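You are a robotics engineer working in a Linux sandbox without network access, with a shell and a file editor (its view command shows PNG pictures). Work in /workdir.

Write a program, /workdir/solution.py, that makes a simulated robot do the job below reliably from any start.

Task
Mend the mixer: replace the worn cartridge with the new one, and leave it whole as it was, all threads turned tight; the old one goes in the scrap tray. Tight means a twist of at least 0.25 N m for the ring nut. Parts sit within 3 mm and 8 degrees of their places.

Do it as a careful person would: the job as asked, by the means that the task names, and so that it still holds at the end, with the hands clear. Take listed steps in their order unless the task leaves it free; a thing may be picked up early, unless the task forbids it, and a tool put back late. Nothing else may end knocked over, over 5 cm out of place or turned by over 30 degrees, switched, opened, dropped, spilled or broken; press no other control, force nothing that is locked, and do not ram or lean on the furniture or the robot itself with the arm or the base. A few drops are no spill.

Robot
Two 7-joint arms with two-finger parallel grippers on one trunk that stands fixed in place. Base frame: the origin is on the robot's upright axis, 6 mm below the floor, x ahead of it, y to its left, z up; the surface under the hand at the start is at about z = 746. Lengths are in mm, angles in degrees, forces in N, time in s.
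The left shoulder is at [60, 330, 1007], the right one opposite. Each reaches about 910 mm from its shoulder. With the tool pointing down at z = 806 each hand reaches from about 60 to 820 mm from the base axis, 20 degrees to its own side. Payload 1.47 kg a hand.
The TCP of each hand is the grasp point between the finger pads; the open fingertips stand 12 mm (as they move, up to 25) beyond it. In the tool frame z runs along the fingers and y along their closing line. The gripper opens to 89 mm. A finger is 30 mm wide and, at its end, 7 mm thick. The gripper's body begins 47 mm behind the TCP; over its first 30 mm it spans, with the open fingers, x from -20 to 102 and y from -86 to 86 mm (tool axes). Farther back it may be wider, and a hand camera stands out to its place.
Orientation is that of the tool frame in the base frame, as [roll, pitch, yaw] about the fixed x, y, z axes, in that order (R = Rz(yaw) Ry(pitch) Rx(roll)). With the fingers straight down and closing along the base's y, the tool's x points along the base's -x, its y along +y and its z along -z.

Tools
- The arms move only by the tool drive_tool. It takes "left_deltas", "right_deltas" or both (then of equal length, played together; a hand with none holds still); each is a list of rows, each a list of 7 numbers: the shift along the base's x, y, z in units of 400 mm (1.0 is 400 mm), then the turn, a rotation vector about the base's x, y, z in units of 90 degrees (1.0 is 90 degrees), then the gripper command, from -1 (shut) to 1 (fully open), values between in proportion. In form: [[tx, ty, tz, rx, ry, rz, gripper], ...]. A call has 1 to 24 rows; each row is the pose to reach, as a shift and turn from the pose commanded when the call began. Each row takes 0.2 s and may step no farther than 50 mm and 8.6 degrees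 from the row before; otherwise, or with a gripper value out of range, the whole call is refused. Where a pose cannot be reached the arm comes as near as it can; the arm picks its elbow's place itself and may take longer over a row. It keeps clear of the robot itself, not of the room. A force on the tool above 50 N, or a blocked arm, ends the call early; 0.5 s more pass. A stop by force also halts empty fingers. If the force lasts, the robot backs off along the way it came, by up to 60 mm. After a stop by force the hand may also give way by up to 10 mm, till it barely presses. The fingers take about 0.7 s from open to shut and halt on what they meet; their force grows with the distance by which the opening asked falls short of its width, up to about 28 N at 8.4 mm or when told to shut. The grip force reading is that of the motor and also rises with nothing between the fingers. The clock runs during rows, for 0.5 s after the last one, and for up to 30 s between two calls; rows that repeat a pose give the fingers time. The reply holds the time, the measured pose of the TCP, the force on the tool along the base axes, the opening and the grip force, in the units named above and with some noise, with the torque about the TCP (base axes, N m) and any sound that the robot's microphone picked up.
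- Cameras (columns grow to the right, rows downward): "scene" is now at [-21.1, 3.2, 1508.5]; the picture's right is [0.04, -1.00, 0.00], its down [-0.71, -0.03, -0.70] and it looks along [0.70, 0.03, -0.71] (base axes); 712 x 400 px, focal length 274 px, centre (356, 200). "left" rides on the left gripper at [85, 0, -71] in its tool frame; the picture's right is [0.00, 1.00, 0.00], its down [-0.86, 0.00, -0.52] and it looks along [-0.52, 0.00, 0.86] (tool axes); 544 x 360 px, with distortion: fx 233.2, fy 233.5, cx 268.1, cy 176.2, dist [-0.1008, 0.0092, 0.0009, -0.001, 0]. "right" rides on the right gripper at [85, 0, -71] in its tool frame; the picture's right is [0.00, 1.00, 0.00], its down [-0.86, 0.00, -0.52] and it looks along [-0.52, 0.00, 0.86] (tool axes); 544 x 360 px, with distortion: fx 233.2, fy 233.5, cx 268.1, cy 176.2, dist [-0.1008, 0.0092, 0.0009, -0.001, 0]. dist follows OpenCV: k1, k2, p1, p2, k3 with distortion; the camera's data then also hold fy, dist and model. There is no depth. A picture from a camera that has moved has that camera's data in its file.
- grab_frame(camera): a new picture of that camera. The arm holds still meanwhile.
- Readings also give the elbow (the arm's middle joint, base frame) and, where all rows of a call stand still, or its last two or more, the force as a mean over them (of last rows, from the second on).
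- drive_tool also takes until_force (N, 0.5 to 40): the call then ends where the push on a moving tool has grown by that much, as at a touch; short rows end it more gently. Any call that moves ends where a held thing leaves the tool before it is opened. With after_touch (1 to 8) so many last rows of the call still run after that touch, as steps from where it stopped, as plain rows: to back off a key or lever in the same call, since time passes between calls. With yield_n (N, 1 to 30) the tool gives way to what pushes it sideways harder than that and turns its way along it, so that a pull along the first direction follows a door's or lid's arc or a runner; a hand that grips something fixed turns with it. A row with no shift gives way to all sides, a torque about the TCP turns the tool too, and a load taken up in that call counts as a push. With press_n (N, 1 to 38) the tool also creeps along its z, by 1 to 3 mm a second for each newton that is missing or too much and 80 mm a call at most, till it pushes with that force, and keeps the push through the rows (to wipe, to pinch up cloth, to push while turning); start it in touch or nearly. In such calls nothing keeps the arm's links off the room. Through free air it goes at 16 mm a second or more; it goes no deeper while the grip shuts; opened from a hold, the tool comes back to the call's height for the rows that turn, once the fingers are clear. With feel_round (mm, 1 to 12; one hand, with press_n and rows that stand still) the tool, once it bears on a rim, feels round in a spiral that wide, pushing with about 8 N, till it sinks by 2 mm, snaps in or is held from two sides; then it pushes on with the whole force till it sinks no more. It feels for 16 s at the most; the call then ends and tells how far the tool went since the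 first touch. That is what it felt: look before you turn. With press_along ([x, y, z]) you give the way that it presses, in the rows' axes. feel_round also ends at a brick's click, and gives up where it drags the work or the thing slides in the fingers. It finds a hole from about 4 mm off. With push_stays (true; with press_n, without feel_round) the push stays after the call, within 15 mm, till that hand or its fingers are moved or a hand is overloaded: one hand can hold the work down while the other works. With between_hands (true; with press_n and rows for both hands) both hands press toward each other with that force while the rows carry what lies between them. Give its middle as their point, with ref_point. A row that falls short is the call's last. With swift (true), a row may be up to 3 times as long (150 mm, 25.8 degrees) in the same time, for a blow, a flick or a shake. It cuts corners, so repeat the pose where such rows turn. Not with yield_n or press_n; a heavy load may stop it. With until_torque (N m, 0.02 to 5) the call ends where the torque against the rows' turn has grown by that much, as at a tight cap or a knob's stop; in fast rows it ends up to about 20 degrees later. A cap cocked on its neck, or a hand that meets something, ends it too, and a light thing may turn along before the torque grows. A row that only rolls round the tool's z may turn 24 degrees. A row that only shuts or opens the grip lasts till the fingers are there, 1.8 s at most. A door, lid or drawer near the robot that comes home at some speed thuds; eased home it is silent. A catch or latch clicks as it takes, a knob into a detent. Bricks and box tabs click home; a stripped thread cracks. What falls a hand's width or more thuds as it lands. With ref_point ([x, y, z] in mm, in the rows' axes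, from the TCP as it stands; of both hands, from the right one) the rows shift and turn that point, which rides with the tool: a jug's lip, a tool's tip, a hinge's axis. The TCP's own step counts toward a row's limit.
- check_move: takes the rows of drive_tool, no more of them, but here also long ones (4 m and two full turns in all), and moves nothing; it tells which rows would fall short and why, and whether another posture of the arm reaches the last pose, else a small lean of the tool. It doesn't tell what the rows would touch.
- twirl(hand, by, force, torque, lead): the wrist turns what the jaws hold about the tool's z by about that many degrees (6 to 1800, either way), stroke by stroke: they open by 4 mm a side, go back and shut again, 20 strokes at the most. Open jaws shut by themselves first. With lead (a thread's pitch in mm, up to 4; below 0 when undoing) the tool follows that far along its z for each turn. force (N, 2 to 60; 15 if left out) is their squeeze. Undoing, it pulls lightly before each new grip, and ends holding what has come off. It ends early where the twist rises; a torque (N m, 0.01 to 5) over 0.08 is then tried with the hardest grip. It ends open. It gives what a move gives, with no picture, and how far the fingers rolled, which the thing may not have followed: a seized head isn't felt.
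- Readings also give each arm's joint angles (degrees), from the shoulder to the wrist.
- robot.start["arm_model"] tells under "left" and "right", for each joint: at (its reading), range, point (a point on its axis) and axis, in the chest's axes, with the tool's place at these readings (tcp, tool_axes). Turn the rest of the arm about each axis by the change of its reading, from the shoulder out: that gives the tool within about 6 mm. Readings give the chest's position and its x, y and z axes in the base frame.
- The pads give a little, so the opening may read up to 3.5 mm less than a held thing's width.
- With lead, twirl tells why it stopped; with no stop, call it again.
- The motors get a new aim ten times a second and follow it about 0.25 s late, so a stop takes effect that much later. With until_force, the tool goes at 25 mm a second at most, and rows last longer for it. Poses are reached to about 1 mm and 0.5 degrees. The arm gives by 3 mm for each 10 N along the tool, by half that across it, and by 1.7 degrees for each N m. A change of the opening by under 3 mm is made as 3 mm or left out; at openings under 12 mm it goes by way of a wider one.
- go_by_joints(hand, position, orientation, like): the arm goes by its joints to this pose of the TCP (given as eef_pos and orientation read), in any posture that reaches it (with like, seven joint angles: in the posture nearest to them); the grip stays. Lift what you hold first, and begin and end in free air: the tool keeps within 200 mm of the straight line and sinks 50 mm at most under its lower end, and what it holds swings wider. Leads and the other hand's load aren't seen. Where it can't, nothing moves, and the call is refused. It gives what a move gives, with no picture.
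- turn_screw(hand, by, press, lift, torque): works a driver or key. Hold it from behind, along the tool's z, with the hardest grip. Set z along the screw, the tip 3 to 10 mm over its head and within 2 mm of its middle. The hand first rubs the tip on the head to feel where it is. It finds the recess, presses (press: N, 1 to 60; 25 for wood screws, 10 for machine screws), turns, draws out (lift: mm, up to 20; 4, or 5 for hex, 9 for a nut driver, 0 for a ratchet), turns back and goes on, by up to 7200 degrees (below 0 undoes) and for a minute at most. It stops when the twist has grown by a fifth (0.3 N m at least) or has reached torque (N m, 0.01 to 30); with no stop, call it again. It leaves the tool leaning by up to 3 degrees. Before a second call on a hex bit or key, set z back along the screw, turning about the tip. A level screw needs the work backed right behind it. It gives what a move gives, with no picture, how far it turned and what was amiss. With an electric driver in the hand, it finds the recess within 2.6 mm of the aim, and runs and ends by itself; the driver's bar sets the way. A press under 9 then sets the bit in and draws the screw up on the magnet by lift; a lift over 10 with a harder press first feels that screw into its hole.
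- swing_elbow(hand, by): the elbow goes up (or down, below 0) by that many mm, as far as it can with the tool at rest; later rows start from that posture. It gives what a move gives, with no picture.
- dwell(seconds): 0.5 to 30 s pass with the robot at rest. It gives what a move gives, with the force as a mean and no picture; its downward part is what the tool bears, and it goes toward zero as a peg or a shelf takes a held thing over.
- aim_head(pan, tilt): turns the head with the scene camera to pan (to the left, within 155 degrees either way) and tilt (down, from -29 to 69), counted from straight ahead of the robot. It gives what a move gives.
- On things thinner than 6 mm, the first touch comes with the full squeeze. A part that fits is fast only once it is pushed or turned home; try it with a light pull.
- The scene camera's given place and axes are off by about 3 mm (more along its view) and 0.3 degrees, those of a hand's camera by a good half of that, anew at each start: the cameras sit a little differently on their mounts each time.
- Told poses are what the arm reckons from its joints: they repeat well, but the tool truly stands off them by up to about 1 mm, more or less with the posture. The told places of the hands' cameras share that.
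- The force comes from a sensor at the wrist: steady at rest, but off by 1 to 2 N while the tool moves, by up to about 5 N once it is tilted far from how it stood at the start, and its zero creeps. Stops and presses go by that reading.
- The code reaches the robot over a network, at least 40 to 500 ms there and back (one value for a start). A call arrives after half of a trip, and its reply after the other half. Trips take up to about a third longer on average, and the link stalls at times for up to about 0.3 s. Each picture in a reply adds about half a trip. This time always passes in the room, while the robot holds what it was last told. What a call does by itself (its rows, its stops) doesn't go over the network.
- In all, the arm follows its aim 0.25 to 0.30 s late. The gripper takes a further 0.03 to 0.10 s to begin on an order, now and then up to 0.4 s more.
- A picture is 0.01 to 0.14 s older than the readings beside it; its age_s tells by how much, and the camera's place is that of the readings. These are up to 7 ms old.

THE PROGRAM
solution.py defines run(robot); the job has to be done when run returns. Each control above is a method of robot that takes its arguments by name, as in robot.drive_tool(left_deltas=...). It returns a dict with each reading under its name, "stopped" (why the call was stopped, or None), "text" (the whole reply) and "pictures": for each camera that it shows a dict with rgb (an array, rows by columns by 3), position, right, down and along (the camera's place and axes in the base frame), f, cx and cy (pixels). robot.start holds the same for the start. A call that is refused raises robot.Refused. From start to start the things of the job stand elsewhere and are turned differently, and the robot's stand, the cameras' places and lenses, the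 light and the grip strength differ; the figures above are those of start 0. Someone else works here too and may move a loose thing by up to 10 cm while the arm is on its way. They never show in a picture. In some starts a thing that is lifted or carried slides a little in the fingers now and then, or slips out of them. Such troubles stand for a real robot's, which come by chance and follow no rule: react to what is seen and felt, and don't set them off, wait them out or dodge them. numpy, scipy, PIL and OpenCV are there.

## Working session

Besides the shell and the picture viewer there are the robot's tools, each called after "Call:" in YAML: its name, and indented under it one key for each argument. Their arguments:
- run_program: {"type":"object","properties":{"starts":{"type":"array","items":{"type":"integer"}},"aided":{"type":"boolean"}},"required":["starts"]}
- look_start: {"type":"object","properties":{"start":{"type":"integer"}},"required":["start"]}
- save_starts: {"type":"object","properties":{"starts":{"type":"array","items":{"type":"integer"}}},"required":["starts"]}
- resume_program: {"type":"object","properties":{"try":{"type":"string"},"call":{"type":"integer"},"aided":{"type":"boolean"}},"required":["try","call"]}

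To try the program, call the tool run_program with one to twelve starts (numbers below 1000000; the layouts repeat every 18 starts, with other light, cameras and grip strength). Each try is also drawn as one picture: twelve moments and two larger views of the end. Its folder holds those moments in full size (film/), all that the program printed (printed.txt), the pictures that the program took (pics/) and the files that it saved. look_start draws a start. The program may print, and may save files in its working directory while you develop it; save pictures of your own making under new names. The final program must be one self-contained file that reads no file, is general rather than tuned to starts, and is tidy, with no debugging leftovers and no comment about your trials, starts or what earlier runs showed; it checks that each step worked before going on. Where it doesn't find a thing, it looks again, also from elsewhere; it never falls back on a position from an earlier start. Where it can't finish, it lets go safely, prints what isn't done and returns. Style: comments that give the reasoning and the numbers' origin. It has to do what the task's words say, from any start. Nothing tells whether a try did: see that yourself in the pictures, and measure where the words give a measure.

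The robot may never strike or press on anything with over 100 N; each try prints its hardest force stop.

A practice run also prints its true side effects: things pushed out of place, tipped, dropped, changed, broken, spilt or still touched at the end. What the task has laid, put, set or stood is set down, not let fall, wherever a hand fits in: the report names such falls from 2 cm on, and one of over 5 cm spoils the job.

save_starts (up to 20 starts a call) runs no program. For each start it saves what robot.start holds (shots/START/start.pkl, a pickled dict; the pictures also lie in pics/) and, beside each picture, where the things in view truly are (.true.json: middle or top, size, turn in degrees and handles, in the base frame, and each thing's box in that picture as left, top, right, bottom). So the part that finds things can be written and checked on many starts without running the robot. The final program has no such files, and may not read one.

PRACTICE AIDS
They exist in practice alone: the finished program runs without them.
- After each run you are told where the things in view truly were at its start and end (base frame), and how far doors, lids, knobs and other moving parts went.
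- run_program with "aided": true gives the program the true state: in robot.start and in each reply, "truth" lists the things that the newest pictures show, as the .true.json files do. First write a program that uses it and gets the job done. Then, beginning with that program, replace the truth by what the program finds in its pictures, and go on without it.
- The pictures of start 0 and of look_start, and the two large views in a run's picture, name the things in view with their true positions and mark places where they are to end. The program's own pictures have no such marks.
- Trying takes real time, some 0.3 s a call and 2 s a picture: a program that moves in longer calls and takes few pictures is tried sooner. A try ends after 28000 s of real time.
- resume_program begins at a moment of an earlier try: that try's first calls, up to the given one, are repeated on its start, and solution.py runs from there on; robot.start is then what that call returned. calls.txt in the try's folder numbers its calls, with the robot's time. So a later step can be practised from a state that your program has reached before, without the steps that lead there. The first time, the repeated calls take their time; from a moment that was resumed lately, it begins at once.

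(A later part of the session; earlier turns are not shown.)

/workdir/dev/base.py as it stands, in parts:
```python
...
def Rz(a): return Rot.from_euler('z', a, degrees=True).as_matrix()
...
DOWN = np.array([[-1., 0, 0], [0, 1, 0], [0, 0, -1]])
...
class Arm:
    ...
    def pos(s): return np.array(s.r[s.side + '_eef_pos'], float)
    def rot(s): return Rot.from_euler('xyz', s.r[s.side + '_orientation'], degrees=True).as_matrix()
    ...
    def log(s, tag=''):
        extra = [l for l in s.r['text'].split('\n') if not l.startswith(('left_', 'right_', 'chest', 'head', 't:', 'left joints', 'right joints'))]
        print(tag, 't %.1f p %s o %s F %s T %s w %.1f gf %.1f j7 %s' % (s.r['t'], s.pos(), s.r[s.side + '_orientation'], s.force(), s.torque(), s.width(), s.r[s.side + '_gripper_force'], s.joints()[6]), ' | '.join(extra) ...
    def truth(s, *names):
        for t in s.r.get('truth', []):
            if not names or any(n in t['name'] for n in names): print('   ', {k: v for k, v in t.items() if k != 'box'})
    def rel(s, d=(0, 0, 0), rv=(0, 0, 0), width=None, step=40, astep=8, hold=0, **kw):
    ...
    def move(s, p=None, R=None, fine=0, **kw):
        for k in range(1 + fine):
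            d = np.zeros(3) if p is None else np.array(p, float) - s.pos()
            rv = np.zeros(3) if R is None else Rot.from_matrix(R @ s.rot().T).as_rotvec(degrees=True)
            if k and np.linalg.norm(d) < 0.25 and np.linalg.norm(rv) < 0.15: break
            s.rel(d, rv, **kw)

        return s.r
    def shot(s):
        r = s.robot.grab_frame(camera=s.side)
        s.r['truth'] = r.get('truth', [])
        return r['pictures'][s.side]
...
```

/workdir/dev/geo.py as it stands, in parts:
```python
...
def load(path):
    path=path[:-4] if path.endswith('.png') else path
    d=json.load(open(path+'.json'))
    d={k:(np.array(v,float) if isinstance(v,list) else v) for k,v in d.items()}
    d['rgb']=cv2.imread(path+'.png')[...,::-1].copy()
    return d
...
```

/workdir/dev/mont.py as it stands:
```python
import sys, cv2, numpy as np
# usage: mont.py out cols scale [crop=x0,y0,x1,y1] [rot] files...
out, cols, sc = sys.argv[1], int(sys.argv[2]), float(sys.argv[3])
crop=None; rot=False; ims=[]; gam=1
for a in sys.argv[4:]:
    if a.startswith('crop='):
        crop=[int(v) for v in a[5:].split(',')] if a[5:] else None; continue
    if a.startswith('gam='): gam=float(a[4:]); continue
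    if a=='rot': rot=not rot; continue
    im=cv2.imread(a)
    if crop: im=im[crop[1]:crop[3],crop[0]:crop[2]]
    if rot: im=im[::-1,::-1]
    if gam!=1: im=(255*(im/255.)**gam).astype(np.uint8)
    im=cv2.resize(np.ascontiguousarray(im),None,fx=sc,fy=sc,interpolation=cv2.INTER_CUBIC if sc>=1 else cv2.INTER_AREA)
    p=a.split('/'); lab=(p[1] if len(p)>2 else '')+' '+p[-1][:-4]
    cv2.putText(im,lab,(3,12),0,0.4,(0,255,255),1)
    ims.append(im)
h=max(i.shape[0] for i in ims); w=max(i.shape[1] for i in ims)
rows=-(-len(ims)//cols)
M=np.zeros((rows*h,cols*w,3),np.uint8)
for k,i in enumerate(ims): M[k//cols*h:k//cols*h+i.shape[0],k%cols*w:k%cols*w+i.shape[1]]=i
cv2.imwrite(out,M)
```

```bash
cd /workdir
cat > dev/e1.py <<'EOF'
def run(robot):
    L = Arm(robot, 'left', -1)
    M = np.array([703., 111.])
    R = Rz(-1) @ DOWN
    L.rel([-1.3, 0, 3]); L.log()
    L.rel([0, 0, -20], step=1.5, until_force=3); L.log('touch'); L.shot(); L.truth('nut')
    L.rel([0, 0, 0], press_n=5, hold=4); L.log('press'); L.shot(); L.truth('nut')
    for k in range(3):
        L.r = robot.twirl(hand='left', by=720, force=20, lead=1.5, torque=0.4); L.log('twirl')
        L.shot(); L.truth('nut')
        if 'stopped' in L.r['text']: break
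EOF
cat dev/base.py dev/e1.py > solution.py
```

```text
(no output)
```

Call:
resume_program:
  try: "013_start0"
  call: 198
  aided: true

```text
start 0: the program ran to its end; ended at 462 s after 9 calls; force stops 0; side effects: none; picture: runs/014_start0/film.png
truly, at the start (base frame, mm): new cartridge middle [689.0, -25.0, 781.0], turned 138.0 degrees; dome cover middle [703.0, 111.0, 842.0], turned -91.0 degrees; tap lever middle [673.0, 111.0, 874.0], turned -91.0 degrees; scrap top [674.0, -177.0, 749.0], turned -114.0 degrees
truly, at the end (base frame, mm): new cartridge middle [701.0, 111.0, 840.0], turned -91.0 degrees; hot stop ring middle [520.0, 120.0, 749.0], turned -91.0 degrees; ring nut middle [703.0, 111.0, 838.0], turned -172.0 degrees; dome cover middle [518.0, 200.0, 763.0], turned -91.0 degrees; tap lever middle [573.0, 279.0, 760.0], turned -91.0 degrees; worn cartridge middle [558.0, -40.0, 781.0], turned -91.0 degrees; scrap top [674.0, -177.0, 749.0], turned -114.0 degrees; leaflet middle [911.0, 134.0, 871.0], turned -89.0 degrees; scrap tray middle [674.0, -177.0, 759.0], turned -114.0 degrees
 t 359.8 p [701.7 111.3 874.1] o [-179.8, 0.3, 178.9] F [0.3 0.3 0.2] T [-0.06  0.05  0.  ] w 44.0 gf 28.2 j7 -150.5 
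touch t 362.5 p [701.3 111.2 861. ] o [-179.9, 0.2, 178.9] F [ 0.  -0.4  0.7] T [ 0.05  0.   -0.01] w 44.0 gf 28.0 j7 -150.2 stopped in row 11 (left hand): the force on the tool changed by as much as was asked; the commanded pose now lies on the row's line, as far along as the tool got
    {'name': 'ring nut', 'centre': [703.0, 111.0, 843.0], 'size': [44.0, 44.0, 14.0], 'yaw': -91.0, 'tilt': 0, 'foot_top_z': [835.0, 850.0]}
press t 364.4 p [701.3 111.2 861. ] o [-179.9, 0.3, 179.0] F [-1.9  0.5  4.9] T [0.08 0.04 0.01] w 44.0 gf 27.7 j7 -150.2 
    {'name': 'ring nut', 'centre': [703.0, 111.0, 843.0], 'size': [44.0, 44.0, 14.0], 'yaw': -91.0, 'tilt': 0, 'foot_top_z': [835.0, 850.0]}
twirl t 414.5 p [702.2 110.9 858.4] o [179.8, -0.3, 178.5] F [0.  0.2 0.4] T [-0.03  0.01  0.  ] w 66.4 gf 0.0 j7 -151.5 fingers rolled: 720.0 | strokes: 5
    {'name': 'ring nut', 'centre': [703.0, 111.0, 840.0], 'size': [44.0, 44.0, 14.0], 'yaw': -91.0, 'tilt': 0, 'foot_top_z': [833.0, 847.0]}
twirl t 461.7 p [702.9 110.9 856.9] o [-179.9, 0.4, -38.2] F [-0.2  0.3  0.5] T [-0.05 -0.04  0.  ] w 65.6 gf 0.1 j7 -17.1 fingers rolled: 437.0 | strokes: 5 | stopped: the twist at the wrist rose to the torque asked for
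    {'name': 'ring nut', 'centre': [703.0, 111.0, 838.0], 'size': [44.0, 44.0, 14.0], 'yaw': -172.0, 'tilt': 0, 'foot_top_z': [831.0, 845.0]}
```

```bash
cd /workdir; tail -2 runs/014_start0/calls.txt; cat > dev/e1.py <<'EOF'
def run(robot):
    L = Arm(robot, 'left', 0.45)
    M = np.array([703., 111.])
    R = Rz(-1) @ DOWN
    L.rel(width=0); L.log('shut')
    for k in range(12):
        L.rel(rv=[0, 0, -1.5], hold=3); L.log('turn'); print(L.r.get('left_mean force'))
    L.rel(width=60); L.shot(); L.truth('nut')
    L.rel(width=0); L.log('shut')
    for k in range(12):
        L.rel(rv=[0, 0, 1.5], hold=3); L.log('unturn')
    L.rel(width=60); L.shot(); L.truth('nut')
EOF
cat dev/base.py dev/e1.py > solution.py
```

```text
206 461.7 s twirl
207 461.8 s grab_frame
```

Call:
resume_program:
  try: "014_start0"
  call: 206
  aided: true

```text
start 0: the program ran to its end; ended at 503 s after 30 calls; force stops 0; side effects: none; picture: runs/015_start0/film.png
truly, at the start (base frame, mm): new cartridge middle [689.0, -25.0, 781.0], turned 138.0 degrees; dome cover middle [703.0, 111.0, 842.0], turned -91.0 degrees; tap lever middle [673.0, 111.0, 874.0], turned -91.0 degrees; scrap top [674.0, -177.0, 749.0], turned -114.0 degrees
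truly, at the end (base frame, mm): new cartridge middle [701.0, 111.0, 840.0], turned -91.0 degrees; hot stop ring middle [520.0, 120.0, 749.0], turned -91.0 degrees; ring nut middle [703.0, 111.0, 838.0], turned -172.0 degrees; dome cover middle [518.0, 200.0, 763.0], turned -91.0 degrees; tap lever middle [573.0, 279.0, 760.0], turned -91.0 degrees; worn cartridge middle [558.0, -40.0, 781.0], turned -91.0 degrees; scrap top [674.0, -177.0, 749.0], turned -114.0 degrees; leaflet middle [911.0, 134.0, 871.0], turned -89.0 degrees; scrap tray middle [674.0, -177.0, 759.0], turned -114.0 degrees
 -0.3, 0.79]
turn t 476.6 p [702.4 111.2 856.7] o [-179.8, 0.4, -51.0] F [-0.4  0.3  0.8] T [-0.2   0.18  0.25] w 44.9 gf 27.8 j7 -29.0 
[-0.47, -0.22, 0.65]
turn t 478.1 p [702.3 111.3 856.7] o [-179.8, 0.3, -52.6] F [ 0.1 -0.4  0.5] T [ 0.01 -0.1   0.31] w 44.9 gf 27.8 j7 -30.5 
[-0.36, -0.21, 0.68]
turn t 479.5 p [702.3 111.3 856.7] o [-179.8, 0.3, -54.0] F [-0.2  0.3  0.7] T [-0.16  0.13  0.25] w 44.4 gf 27.4 j7 -31.8 
[-0.36, -0.12, 0.65]
turn t 481.0 p [702.3 111.4 856.7] o [-179.8, 0.3, -55.9] F [ 0.6 -0.4  0.7] T [ 0.08 -0.12  0.17] w 44.4 gf 27.4 j7 -33.6 
[-0.07, -0.07, 0.72]
    {'name': 'ring nut', 'centre': [703.0, 111.0, 838.0], 'size': [44.0, 44.0, 14.0], 'yaw': -173.0, 'tilt': 0, 'foot_top_z': [831.0, 845.0]}
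shut t 484.2 p [702.3 111.4 856.8] o [-179.8, 0.3, -56.0] F [-0.9  0.3  1.7] T [-0.05  0.13 -0.11] w 44.4 gf 28.0 j7 -33.7 
unturn t 485.7 p [702.3 111.3 856.8] o [-179.8, 0.3, -55.3] F [0.  0.  0.8] T [ 0.05 -0.08 -0.61] w 44.4 gf 27.5 j7 -33.0 
unturn t 487.1 p [702.3 111.3 856.7] o [-179.9, 0.3, -53.8] F [-1.2  0.5  1.3] T [-0.03 -0.02 -0.51] w 44.4 gf 28.2 j7 -31.7 
unturn t 488.6 p [702.3 111.3 856.7] o [-179.9, 0.3, -52.4] F [ 0.3 -0.8  0.8] T [ 0.19 -0.29 -0.27] w 44.9 gf 27.6 j7 -30.3 
unturn t 490.1 p [702.3 111.3 856.7] o [-179.9, 0.3, -50.8] F [ 0.2 -0.2  0.8] T [ 0.05 -0.2  -0.33] w 44.9 gf 28.8 j7 -28.8 
unturn t 491.5 p [702.4 111.2 856.6] o [-179.9, 0.3, -49.2] F [0.6 0.1 0.8] T [-0.13  0.13 -0.23] w 44.9 gf 27.5 j7 -27.4 
unturn t 492.9 p [702.5 111.1 856.6] o [-180.0, 0.3, -47.5] F [-0.7  0.3  1. ] T [ 0.   -0.1  -0.39] w 44.9 gf 27.7 j7 -25.8 
unturn t 494.4 p [702.6 111.1 856.6] o [180.0, 0.3, -46.2] F [-0.5  0.3  0.9] T [ 0.08 -0.25 -0.28] w 44.9 gf 28.0 j7 -24.5 
unturn t 495.9 p [702.6 111.1 856.6] o [-180.0, 0.3, -44.4] F [ 0.3 -0.3  0.8] T [ 0.11 -0.31 -0.16] w 44.9 gf 28.1 j7 -22.9 
unturn t 497.3 p [702.6 111.  856.5] o [180.0, 0.3, -43.2] F [ 0.3 -0.2  0.7] T [ 0.06 -0.25 -0.13] w 44.4 gf 27.6 j7 -21.8 
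unturn t 498.8 p [702.6 111.1 856.5] o [180.0, 0.4, -41.2] F [-0.6  0.   0.8] T [-0.07  0.07 -0.1 ] w 44.4 gf 27.9 j7 -20.0 
unturn t 500.2 p [702.7 111.  856.5] o [-180.0, 0.3, -39.8] F [ 0.2 -0.1  0.5] T [-0.11  0.09  0.01] w 44.4 gf 27.1 j7 -18.7 
unturn t 501.7 p [702.7 111.  856.5] o [179.9, 0.3, -38.5] F [0.5 0.2 0.9] T [-0.21  0.2   0.04] w 44.0 gf 26.9 j7 -17.4 
    {'name': 'ring nut', 'centre': [703.0, 111.0, 838.0], 'size': [44.0, 44.0, 14.0], 'yaw': -172.0, 'tilt': 0, 'foot_top_z': [831.0, 845.0]}
```

```bash
cd /workdir; head -17 runs/015_start0/printed.txt | grep -v '^\[' | cut -c1-150
```

```text
shut t 463.5 p [702.7 111.  856.8] o [-179.9, 0.4, -38.2] F [ 0.5 -0.4  0.6] T [ 0.01 -0.19  0.24] w 44.0 gf 28.0 j7 -17.1 
turn t 464.9 p [702.6 111.  856.8] o [-179.9, 0.4, -38.7] F [-1.5  0.   1.4] T [-0.01  0.    0.48] w 44.0 gf 27.9 j7 -17.5 
turn t 466.4 p [702.6 111.  856.8] o [-179.9, 0.4, -40.0] F [-1.3  0.2  1.3] T [-0.06  0.1   0.4 ] w 44.4 gf 28.0 j7 -18.7 
turn t 467.9 p [702.6 111.  856.8] o [-179.9, 0.4, -41.8] F [ 0.1 -0.7  0.7] T [ 0.06 -0.19  0.47] w 44.4 gf 27.9 j7 -20.4 
turn t 469.3 p [702.6 111.1 856.8] o [-179.9, 0.4, -43.2] F [ 0.1 -0.2  0.6] T [-0.06  0.04  0.51] w 44.4 gf 27.6 j7 -21.7 
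turn t 470.8 p [702.5 111.1 856.8] o [-179.9, 0.4, -44.8] F [-1.   0.   0.8] T [ 0.11 -0.19  0.4 ] w 44.9 gf 27.3 j7 -23.2 
turn t 472.2 p [702.5 111.1 856.8] o [-179.9, 0.4, -46.4] F [ 0.  -0.1  0.6] T [-0.05  0.03  0.43] w 44.9 gf 28.4 j7 -24.7 
turn t 473.7 p [702.4 111.2 856.7] o [-179.9, 0.4, -47.9] F [-1.3  0.3  1.5] T [-0.1   0.13  0.22] w 44.9 gf 27.6 j7 -26.1 
turn t 475.1 p [702.4 111.2 856.7] o [-179.9, 0.4, -49.7] F [ 0.  -0.5  0.8] T [ 0.09 -0.18  0.33] w 44.9 gf 28.1 j7 -27.7 
```

```bash
cd /workdir
cat > dev/e1.py <<'EOF'
def run(robot):
    L = Arm(robot, 'left', 0.45)
    M = np.array([703., 111.])
    R = Rz(-1) @ DOWN
    L.move([*M, 910], Rz(70) @ R)
    def tr(n):
        L.shot()
        return [t for t in L.r['truth'] if n in t['name']][0]
    for name, P, zg, w, z1 in (('stop', [520, 120], 771.5, 50, 909), ('dome', [518, 200], 772, 70, 915), ('lever', [602.3, 278.6], 772, 65, 915)):
        L.move([*P, 880], R, width=w)
        L.move([*P, zg], R, fine=1); L.shot()
        L.rel(width=0); L.log('shut'); L.shot()
        L.move([*P, z1], R)
        L.move([*M, z1], R, fine=1); t = tr(name); print(t)
        c = np.array(t['centre'][:2]) + ([29.3, -0.5] if name == 'lever' else [0, 0])
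        L.rel([*(M - c), 0]); print(tr(name))
        L.rel([0, 0, -50], step=2.2, until_force=3); L.log('touch'); print(tr(name))
        if name != 'stop':
            for k in range(8):
                L.rel([0, 0, -4], step=1, yield_n=1); L.log('push')
            print(tr(name))
            L.rel([0, 0, 15], step=2, yield_n=1); L.log('ease')
        L.rel(width=w); print(tr(name))
        L.move([*M, 915], R)
EOF
cat dev/base.py dev/e1.py > solution.py
```

```text
(no output)
```

Call:
resume_program:
  try: "014_start0"
  call: 206
  aided: true

```text
start 0: the program ran to its end; ended at 552 s after 72 calls; force stops 0; side effects: none; picture: runs/016_start0/film.png
truly, at the start (base frame, mm): new cartridge middle [689.0, -25.0, 781.0], turned 138.0 degrees; dome cover middle [703.0, 111.0, 842.0], turned -91.0 degrees; tap lever middle [673.0, 111.0, 874.0], turned -91.0 degrees; scrap top [674.0, -177.0, 749.0], turned -114.0 degrees
truly, at the end (base frame, mm): dome cover middle [703.0, 111.0, 842.0], turned -91.0 degrees; tap lever middle [673.0, 111.0, 874.0], turned -91.0 degrees; worn cartridge middle [558.0, -40.0, 781.0], turned -91.0 degrees; scrap top [674.0, -177.0, 749.0], turned -114.0 degrees; leaflet middle [911.0, 134.0, 871.0], turned -89.0 degrees; scrap tray middle [674.0, -177.0, 759.0], turned -114.0 degrees
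ease t 516.6 p [703.  111.1 845.2] o [180.0, 0.6, 179.1] F [ 0.3  1.9 -2.1] T [-0.03 -0.1  -0.03] w 49.3 gf 27.4 j7 -150.4 
{'name': 'dome cover', 'centre': [703.0, 111.0, 842.0], 'size': [49.0, 49.0, 34.0], 'yaw': -91.0, 'tilt': 0, 'foot_top_z': [825.0, 860.0]}
shut t 524.4 p [602.1 279.8 771.5] o [-180.0, 0.0, 179.4] F [-0.1  0.   0.8] T [-0.02 -0.01 -0.01] w 40.0 gf 28.0 j7 -159.2 
{'name': 'tap lever', 'centre': [673.0, 110.0, 903.0], 'size': [40.0, 98.0, 28.0], 'yaw': -90.0, 'tilt': 1, 'foot_top_z': [888.0, 917.0]}
{'name': 'tap lever', 'centre': [674.0, 111.0, 902.0], 'size': [40.0, 98.0, 28.0], 'yaw': -90.0, 'tilt': 1, 'foot_top_z': [888.0, 917.0]}
touch t 534.8 p [703.3 111.4 887.2] o [180.0, 0.1, 179.0] F [-0.6  0.1  1.2] T [-0.05 -0.06  0.01] w 40.0 gf 27.6 j7 -151.4 stopped in row 14 (left hand): the force on the tool changed by as much as was asked; the commanded pose now lies on the row's line, as far along as the tool got
{'name': 'tap lever', 'centre': [674.0, 111.0, 876.0], 'size': [40.0, 98.0, 28.0], 'yaw': -90.0, 'tilt': 1, 'foot_top_z': [861.0, 890.0]}
push t 536.5 p [703.4 111.2 887. ] o [-179.9, 0.2, 179.0] F [-2.3  1.   6.3] T [-0.08  0.02 -0.01] w 40.0 gf 27.3 j7 -151.4 
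push t 537.9 p [703.4 111.1 886.9] o [-179.9, 0.2, 179.0] F [-4.1  1.7 10.5] T [-0.04  0.1  -0.01] w 40.0 gf 27.7 j7 -151.4 
push t 539.4 p [703.4 111.  886.8] o [-179.8, 0.4, 179.0] F [-6.   1.6 14.8] T [-0.03  0.13 -0.02] w 40.0 gf 27.4 j7 -151.4 
push t 540.8 p [703.4 110.8 886.9] o [-179.8, 0.7, 179.0] F [-7.   2.2 19.2] T [ 0.03  0.1  -0.02] w 40.0 gf 27.5 j7 -151.2 
push t 542.2 p [703.8 110.8 885.2] o [-179.7, 0.9, 179.0] F [-8.5  2.7 22.3] T [ 0.06  0.06 -0.02] w 40.0 gf 27.6 j7 -151.1 
push t 543.7 p [704.4 111.2 880.9] o [-179.8, 1.0, 179.1] F [-5.3  2.  21.4] T [ 0.12  0.03 -0.01] w 40.0 gf 27.7 j7 -150.9 heard: snap
push t 545.1 p [704.6 111.2 880. ] o [-179.8, 1.1, 179.2] F [-5.1  2.2 24.6] T [ 0.11  0.06 -0.01] w 40.0 gf 27.9 j7 -150.8 
push t 546.6 p [704.6 111.1 879.9] o [-179.8, 1.2, 179.2] F [-7.8  3.3 29.8] T [ 0.18  0.16 -0.01] w 40.0 gf 27.5 j7 -150.7 
{'name': 'tap lever', 'centre': [673.0, 111.0, 874.0], 'size': [40.0, 98.0, 28.0], 'yaw': -91.0, 'tilt': 0, 'foot_top_z': [860.0, 889.0]}
ease t 549.1 p [704.6 111.1 879.9] o [-179.9, 1.1, 179.2] F [-4.6  2.2 13.3] T [ 0.07 -0.05 -0.07] w 40.0 gf 28.0 j7 -150.8 
{'name': 'tap lever', 'centre': [673.0, 111.0, 874.0], 'size': [40.0, 98.0, 28.0], 'yaw': -91.0, 'tilt': 0, 'foot_top_z': [860.0, 889.0]}
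```

```bash
cd /workdir; sed -e "s/'size'[^]]*\], //; s/'box.*//; s/ w .* j7 [-0-9.]*//; s/stopped in row.*/STOP/" runs/016_start0/printed.txt | cut -c1-140 | head -27
```

```text
shut t 470.5 p [520.4 120.  772. ] o [179.8, 0.3, 178.9] F [-0.4  0.   0.5] T [ 0.   -0.06  0.  ] 
{'name': 'hot stop ring', 'centre': [702.0, 111.0, 886.0], 'yaw': -91.0, 'tilt': 1, 'foot_top_z': [882.0, 890.0]}
{'name': 'hot stop ring', 'centre': [703.0, 111.0, 886.0], 'yaw': -91.0, 'tilt': 1, 'foot_top_z': [882.0, 890.0]}
touch t 480.5 p [703.8 111.3 871.7] o [-179.9, -0.2, 179.1] F [-0.8  0.   1.4] T [ 0.02 -0.06  0.01] STOP
{'name': 'hot stop ring', 'centre': [703.0, 111.0, 849.0], 'yaw': -91.0, 'tilt': 0, 'foot_top_z': [845.0, 853.0]}
{'name': 'hot stop ring', 'centre': [703.0, 111.0, 849.0], 'yaw': -91.0, 'tilt': 0, 'foot_top_z': [845.0, 853.0]}
shut t 489.8 p [517.9 199.6 771.8] o [-180.0, -0.1, 179.1] F [-0.5  0.2  0.7] T [-0.02 -0.06  0.  ] 
{'name': 'dome cover', 'centre': [704.0, 111.0, 907.0], 'yaw': -91.0, 'tilt': 0, 'foot_top_z': [889.0, 924.0]}
{'name': 'dome cover', 'centre': [703.0, 110.0, 905.0], 'yaw': -91.0, 'tilt': 0, 'foot_top_z': [888.0, 922.0]}
touch t 502.2 p [701.3 110.7 864.3] o [179.9, 0.1, 179.1] F [-0.4  0.1  0.7] T [-0.01 -0.05  0.  ] 
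{'name': 'dome cover', 'centre': [703.0, 110.0, 856.0], 'yaw': -91.0, 'tilt': 0, 'foot_top_z': [838.0, 873.0]}
push t 503.9 p [701.4 110.7 860.1] o [179.9, 0.1, 179.1] F [-0.3 -0.2  0.9] T [ 0.03 -0.05  0.  ] 
push t 505.3 p [701.3 110.7 856.3] o [179.9, 0.1, 179.1] F [-0.5  0.   0.7] T [ 0.   -0.07  0.  ] 
push t 506.8 p [701.5 110.7 852.5] o [179.9, 0.1, 179.1] F [-0.6  0.1  1.5] T [ 0.01 -0.08  0.  ] 
push t 508.2 p [701.7 110.7 852.4] o [-180.0, 0.1, 179.1] F [-2.8  1.3  6.8] T [0.01 0.   0.01] 
push t 509.7 p [701.7 110.8 852.3] o [-180.0, 0.3, 179.1] F [-3.7  1.8 11.5] T [0.06 0.07 0.01] 
push t 511.1 p [701.7 110.8 852.2] o [180.0, 0.4, 179.2] F [-6.8  3.2 17. ] T [0.07 0.14 0.01] 
push t 512.7 p [701.7 110.8 852.1] o [180.0, 0.5, 179.2] F [-10.3   4.4  22.5] T [0.11 0.13 0.02] 
push t 514.1 p [703.  111.1 845.2] o [-179.9, 0.8, 179.1] F [-3.6  2.5 17. ] T [ 0.07  0.03 -0.05] heard: snap
{'name': 'dome cover', 'centre': [703.0, 111.0, 842.0], 'yaw': -91.0, 'tilt': 0, 'foot_top_z': [825.0, 860.0]}
ease t 516.6 p [703.  111.1 845.2] o [180.0, 0.6, 179.1] F [ 0.3  1.9 -2.1] T [-0.03 -0.1  -0.03] 
{'name': 'dome cover', 'centre': [703.0, 111.0, 842.0], 'yaw': -91.0, 'tilt': 0, 'foot_top_z': [825.0, 860.0]}
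shut t 524.4 p [602.1 279.8 771.5] o [-180.0, 0.0, 179.4] F [-0.1  0.   0.8] T [-0.02 -0.01 -0.01] 
{'name': 'tap lever', 'centre': [673.0, 110.0, 903.0], 'yaw': -90.0, 'tilt': 1, 'foot_top_z': [888.0, 917.0]}
{'name': 'tap lever', 'centre': [674.0, 111.0, 902.0], 'yaw': -90.0, 'tilt': 1, 'foot_top_z': [888.0, 917.0]}
touch t 534.8 p [703.3 111.4 887.2] o [180.0, 0.1, 179.0] F [-0.6  0.1  1.2] T [-0.05 -0.06  0.01] STOP
{'name': 'tap lever', 'centre': [674.0, 111.0, 876.0], 'yaw': -90.0, 'tilt': 1, 'foot_top_z': [861.0, 890.0]}
```

```bash
cd /workdir
F=""; for s in $(seq 0 17); do F="$F shots/$s/pics/000_scene.png"; done; python3 dev/mont.py /tmp/a.png 4 0.85 crop=120,50,600,340 $F
```

```text
(no output)
```

View /tmp/a.png

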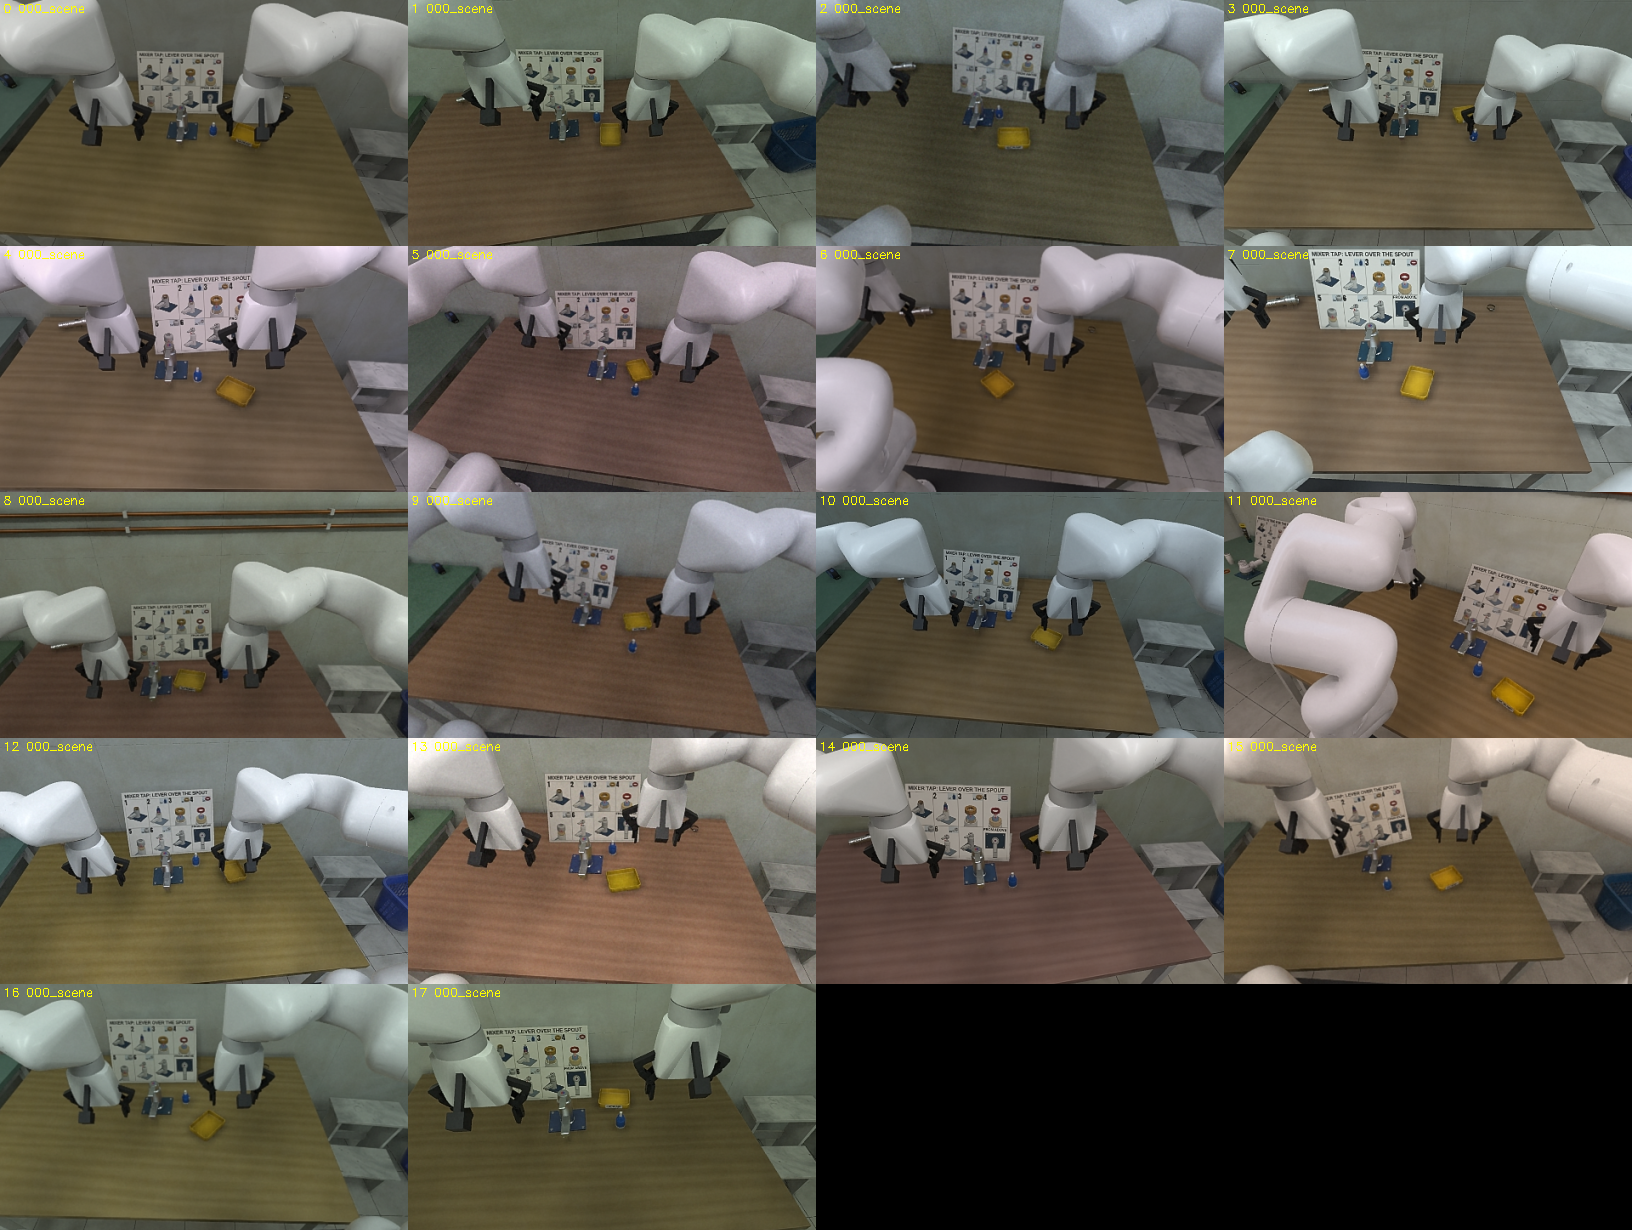

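```bash
cd /workdir; python3 -c "
import pickle
for s in range(18):
    d=pickle.load(open(f'shots/{s}/start.pkl','rb')); P=d['pictures']
    print(s,d['left_eef_pos'],d['left_orientation'][2],d['left_joint angles'][6],d['right_eef_pos'],d['right_orientation'][2],d['head pan, tilt'],P['scene']['f'],P['left']['f'],P['left']['cx'],P['left']['cy'],P['left']['dist'][:2],d['chest position'][2])
"; cat > dev/e1.py <<'EOF'
def run(robot):
    L = Arm(robot, 'left')
    R = Rz(180) @ DOWN
    L.move([450, 150, 1000], Rz(90) @ DOWN)
    L.move([700, 200, 900], R); L.log()
    cmd = np.array([700, 200, 900.])
    rng = np.random.default_rng(0)
    for k in range(36):
        d = rng.normal(size=3) * (0.4 if k % 12 < 6 else 4)
        if k % 12 in (10, 11): d = np.zeros(3)
        if k >= 24 and k % 12 < 10: d = np.array([0, 0, -4.]) if k % 12 < 5 else np.array([0.3, 0, 0])
        L.rel(d, hold=0 if k < 12 else 2); cmd += d
        print(d, L.pos() - cmd, Rot.from_matrix(L.rot() @ R.T).as_rotvec(degrees=True))
EOF
cat dev/base.py dev/e1.py > solution.py
```

```text
0 [333.6, 205.1, 1122.7] -179.9 -138.3 [377.4, -104.4, 1098.7] -180.0 [2.3, 45.4] 274.0 233.2 268.1 176.2 [-0.1008  0.0092] 1007.1
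1 [352.2, 171.0, 1164.0] 180.0 -140.8 [363.9, -144.4, 1080.3] 180.0 [-6.0, 47.9] 244.8 233.2 268.1 176.2 [-0.1008  0.0092] 1007.1
2 [388.8, 349.7, 1111.1] 179.9 159.7 [381.3, -87.8, 1078.1] 179.9 [3.3, 49.2] 280.2 233.2 268.1 176.2 [-0.1008  0.0092] 1007.0
3 [351.9, 171.7, 1101.3] -180.0 -136.7 [428.8, -174.1, 1028.9] 180.0 [1.7, 46.5] 250.4 233.2 268.1 176.2 [-0.1008  0.0092] 1007.0
4 [431.5, 166.9, 1070.5] 180.0 -135.7 [366.0, -138.8, 1132.7] -180.0 [-1.9, 46.9] 297.3 233.2 268.1 176.2 [-0.1008  0.0092] 1007.1
5 [454.1, 281.3, 1073.0] -180.0 -137.5 [377.4, -105.0, 1091.7] -180.0 [8.5, 48.0] 245.6 233.2 268.1 176.2 [-0.1008  0.0092] 1007.0
6 [475.1, 431.4, 1101.9] -180.0 151.1 [390.8, -28.0, 1065.8] 180.0 [6.1, 50.4] 254.2 233.2 268.1 176.2 [-0.1008  0.0092] 1006.9
7 [410.2, 446.6, 1109.6] 179.9 152.6 [462.7, -9.3, 1031.6] 180.0 [3.3, 52.1] 294.9 233.2 268.1 176.2 [-0.1008  0.0092] 1007.0
8 [406.2, 221.9, 1045.2] -180.0 -130.5 [376.4, -108.8, 1107.7] 179.9 [-0.7, 33.0] 265.0 233.2 268.1 176.2 [-0.1008  0.0092] 1007.0
9 [405.0, 224.6, 1134.7] -179.9 -134.5 [363.9, -143.9, 1104.7] -180.0 [3.8, 46.3] 245.5 233.2 268.1 176.2 [-0.1008  0.0092] 1007.1
10 [406.9, 220.5, 1060.2] 180.0 -130.9 [367.8, -134.3, 1081.9] 180.0 [-0.6, 46.5] 243.1 233.2 268.1 176.2 [-0.1008  0.0092] 1007.1
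11 [458.9, 468.7, 1100.2] 179.9 147.7 [462.7, 5.8, 1083.4] 180.0 [34.1, 40.3] 279.2 233.2 268.1 176.2 [-0.1008  0.0092] 1007.3
12 [404.6, 224.8, 1038.5] -180.0 -142.6 [429.7, -170.3, 1044.1] -179.8 [-5.6, 45.5] 253.0 233.2 268.1 176.2 [-0.1008  0.0092] 1007.1
13 [361.0, 288.8, 1105.1] -180.0 -143.6 [460.4, -48.7, 1117.5] -179.9 [6.8, 45.9] 285.7 233.2 268.1 176.2 [-0.1008  0.0092] 1007.0
14 [411.8, 211.8, 1069.7] 180.0 -131.2 [372.8, -120.6, 1128.5] -180.0 [-3.0, 44.8] 306.0 233.2 268.1 176.2 [-0.1008  0.0092] 1007.0
15 [362.6, 286.8, 1138.3] 179.9 -160.7 [459.5, -56.7, 1107.3] 180.0 [3.5, 46.9] 253.6 233.2 268.1 176.2 [-0.1008  0.0092] 1007.2
16 [401.0, 231.1, 1036.7] 180.0 -143.1 [379.5, -96.2, 1095.0] -180.0 [-2.1, 48.5] 275.9 233.2 268.1 176.2 [-0.1008  0.0092] 1007.0
17 [337.6, 198.3, 1149.9] 180.0 -133.9 [359.5, -155.5, 1174.2] 179.9 [-3.5, 45.5] 305.1 233.2 268.1 176.2 [-0.1008  0.0092] 1006.9
```

Call:
run_program:
  starts: [0]
  aided: true

```text
start 0: the program ran to its end; ended at 47 s after 38 calls; force stops 0; side effects: none; picture: runs/017_start0/film.png
truly, at the start (base frame, mm): new cartridge middle [689.0, -25.0, 781.0], turned 138.0 degrees; dome cover middle [703.0, 111.0, 842.0], turned -91.0 degrees; tap lever middle [673.0, 111.0, 874.0], turned -91.0 degrees; scrap top [674.0, -177.0, 749.0], turned -114.0 degrees
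truly, at the end (base frame, mm): new cartridge middle [689.0, -25.0, 781.0], turned 138.0 degrees; dome cover middle [703.0, 111.0, 842.0], turned -91.0 degrees; tap lever middle [673.0, 111.0, 874.0], turned -91.0 degrees; scrap top [674.0, -177.0, 749.0], turned -114.0 degrees; leaflet middle [911.0, 134.0, 871.0], turned -89.0 degrees; scrap tray middle [674.0, -177.0, 759.0], turned -114.0 degrees
 t 6.4 p [699.2 200.5 899.4] o [-179.8, 0.4, 0.0] F [-0.1  0.3 -0.2] T [-0.04 -0.01 -0.01] w 88.9 gf 0.1 j7 0.7 
[ 0.05 -0.05  0.26] [-0.75  0.05 -0.06] [ 0.1  0.3 -0.1]
[ 0.04 -0.21  0.14] [-0.79  0.27 -0.2 ] [ 0.1  0.3 -0.1]
[ 0.52  0.38 -0.28] [-0.21 -0.11  0.18] [ 0.1  0.3 -0.1]
[-0.51 -0.25  0.02] [-0.91  0.14 -0.34] [ 0.1  0.3 -0.1]
[-0.93 -0.09 -0.5 ] [0.02 0.13 0.46] [ 0.1  0.3 -0.1]
[-0.29 -0.22 -0.13] [-0.68  0.44  0.59] [ 0.1  0.3 -0.1]
[ 1.65  4.17 -0.51] [-0.83  0.67 -0.2 ] [ 0.1  0.3 -0.1]
[ 5.47 -2.66  1.41] [-0.8  -0.17 -0.1 ] [ 0.2  0.3 -0.1]
[ 3.61  0.38 -2.97] [-0.31  0.16  0.77] [ 0.1  0.3 -0.1]
[-3.69 -1.83  0.88] [-0.42 -0.01 -0.11] [ 0.2  0.3 -0.1]
[0. 0. 0.] [-0.62  0.19  0.09] [ 0.1  0.3 -0.1]
[0. 0. 0.] [-0.62  0.19  0.09] [ 0.1  0.3 -0.1]
[-0.26 -0.05  0.31] [-0.36  0.34 -0.22] [ 0.1  0.3 -0.1]
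[ 0.6  -0.5   0.61] [-0.86  0.84  0.37] [ 0.1  0.3 -0.1]
[0.54 0.31 0.11] [-0.4   0.53 -0.13] [ 0.1  0.3 -0.1]
[-0.13  0.58  0.78] [-0.37 -0.05  0.48] [ 0.1  0.3 -0.1]
[0.72 0.53 0.14] [0.01 0.42 0.24] [ 0.1  0.3 -0.1]
[-0.48 -0.    0.26] [-0.61  0.52 -0.12] [ 0.1  0.3 -0.1]
[-5.15  1.58  1.72] [-0.56  0.14 -0.14] [ 0.1  0.1 -0.1]
[ 2.78 -4.74 -2.65] [-0.64  0.68  0.1 ] [ 0.1  0.2 -0.1]
[-1.75 -4.68  6.96] [-0.4   0.96  0.45] [ 0.1  0.1 -0.1]
[-1.98  1.32 -1.03] [-0.21  0.34  0.58] [ 0.1  0.1 -0.1]
[0. 0. 0.] [-0.21  0.34  0.38] [ 0.1  0.2 -0.1]
[0. 0. 0.] [-0.21  0.34  0.48] [ 0.1  0.2 -0.1]
[ 0.  0. -4.] [-0.21  0.34  0.28] [ 0.1  0.1 -0.1]
[ 0.  0. -4.] [-0.21  0.34  0.18] [ 0.1  0.2 -0.1]
[ 0.  0. -4.] [-0.71  0.54  0.18] [ 0.1  0.2 -0.1]
[ 0.  0. -4.] [-0.41  0.74  0.08] [ 0.1  0.2 -0.1]
[ 0.  0. -4.] [-1.01  0.54 -0.02] [ 0.1  0.1 -0.1]
[0.3 0.  0. ] [-0.31  0.44 -0.22] [ 0.1  0.2 -0.1]
[0.3 0.  0. ] [-0.61  0.44 -0.12] [ 0.1  0.2 -0.1]
[0.3 0.  0. ] [-0.91  0.54 -0.12] [ 0.1  0.2 -0.1]
[0.3 0.  0. ] [-0.71  0.44  0.08] [ 0.1  0.2 -0.1]
[0.3 0.  0. ] [-1.01  0.44 -0.02] [ 0.1  0.2 -0.1]
[0. 0. 0.] [-1.01  0.44  0.08] [ 0.1  0.2 -0.1]
[0. 0. 0.] [-1.01  0.44  0.08] [ 0.1  0.2 -0.1]
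```

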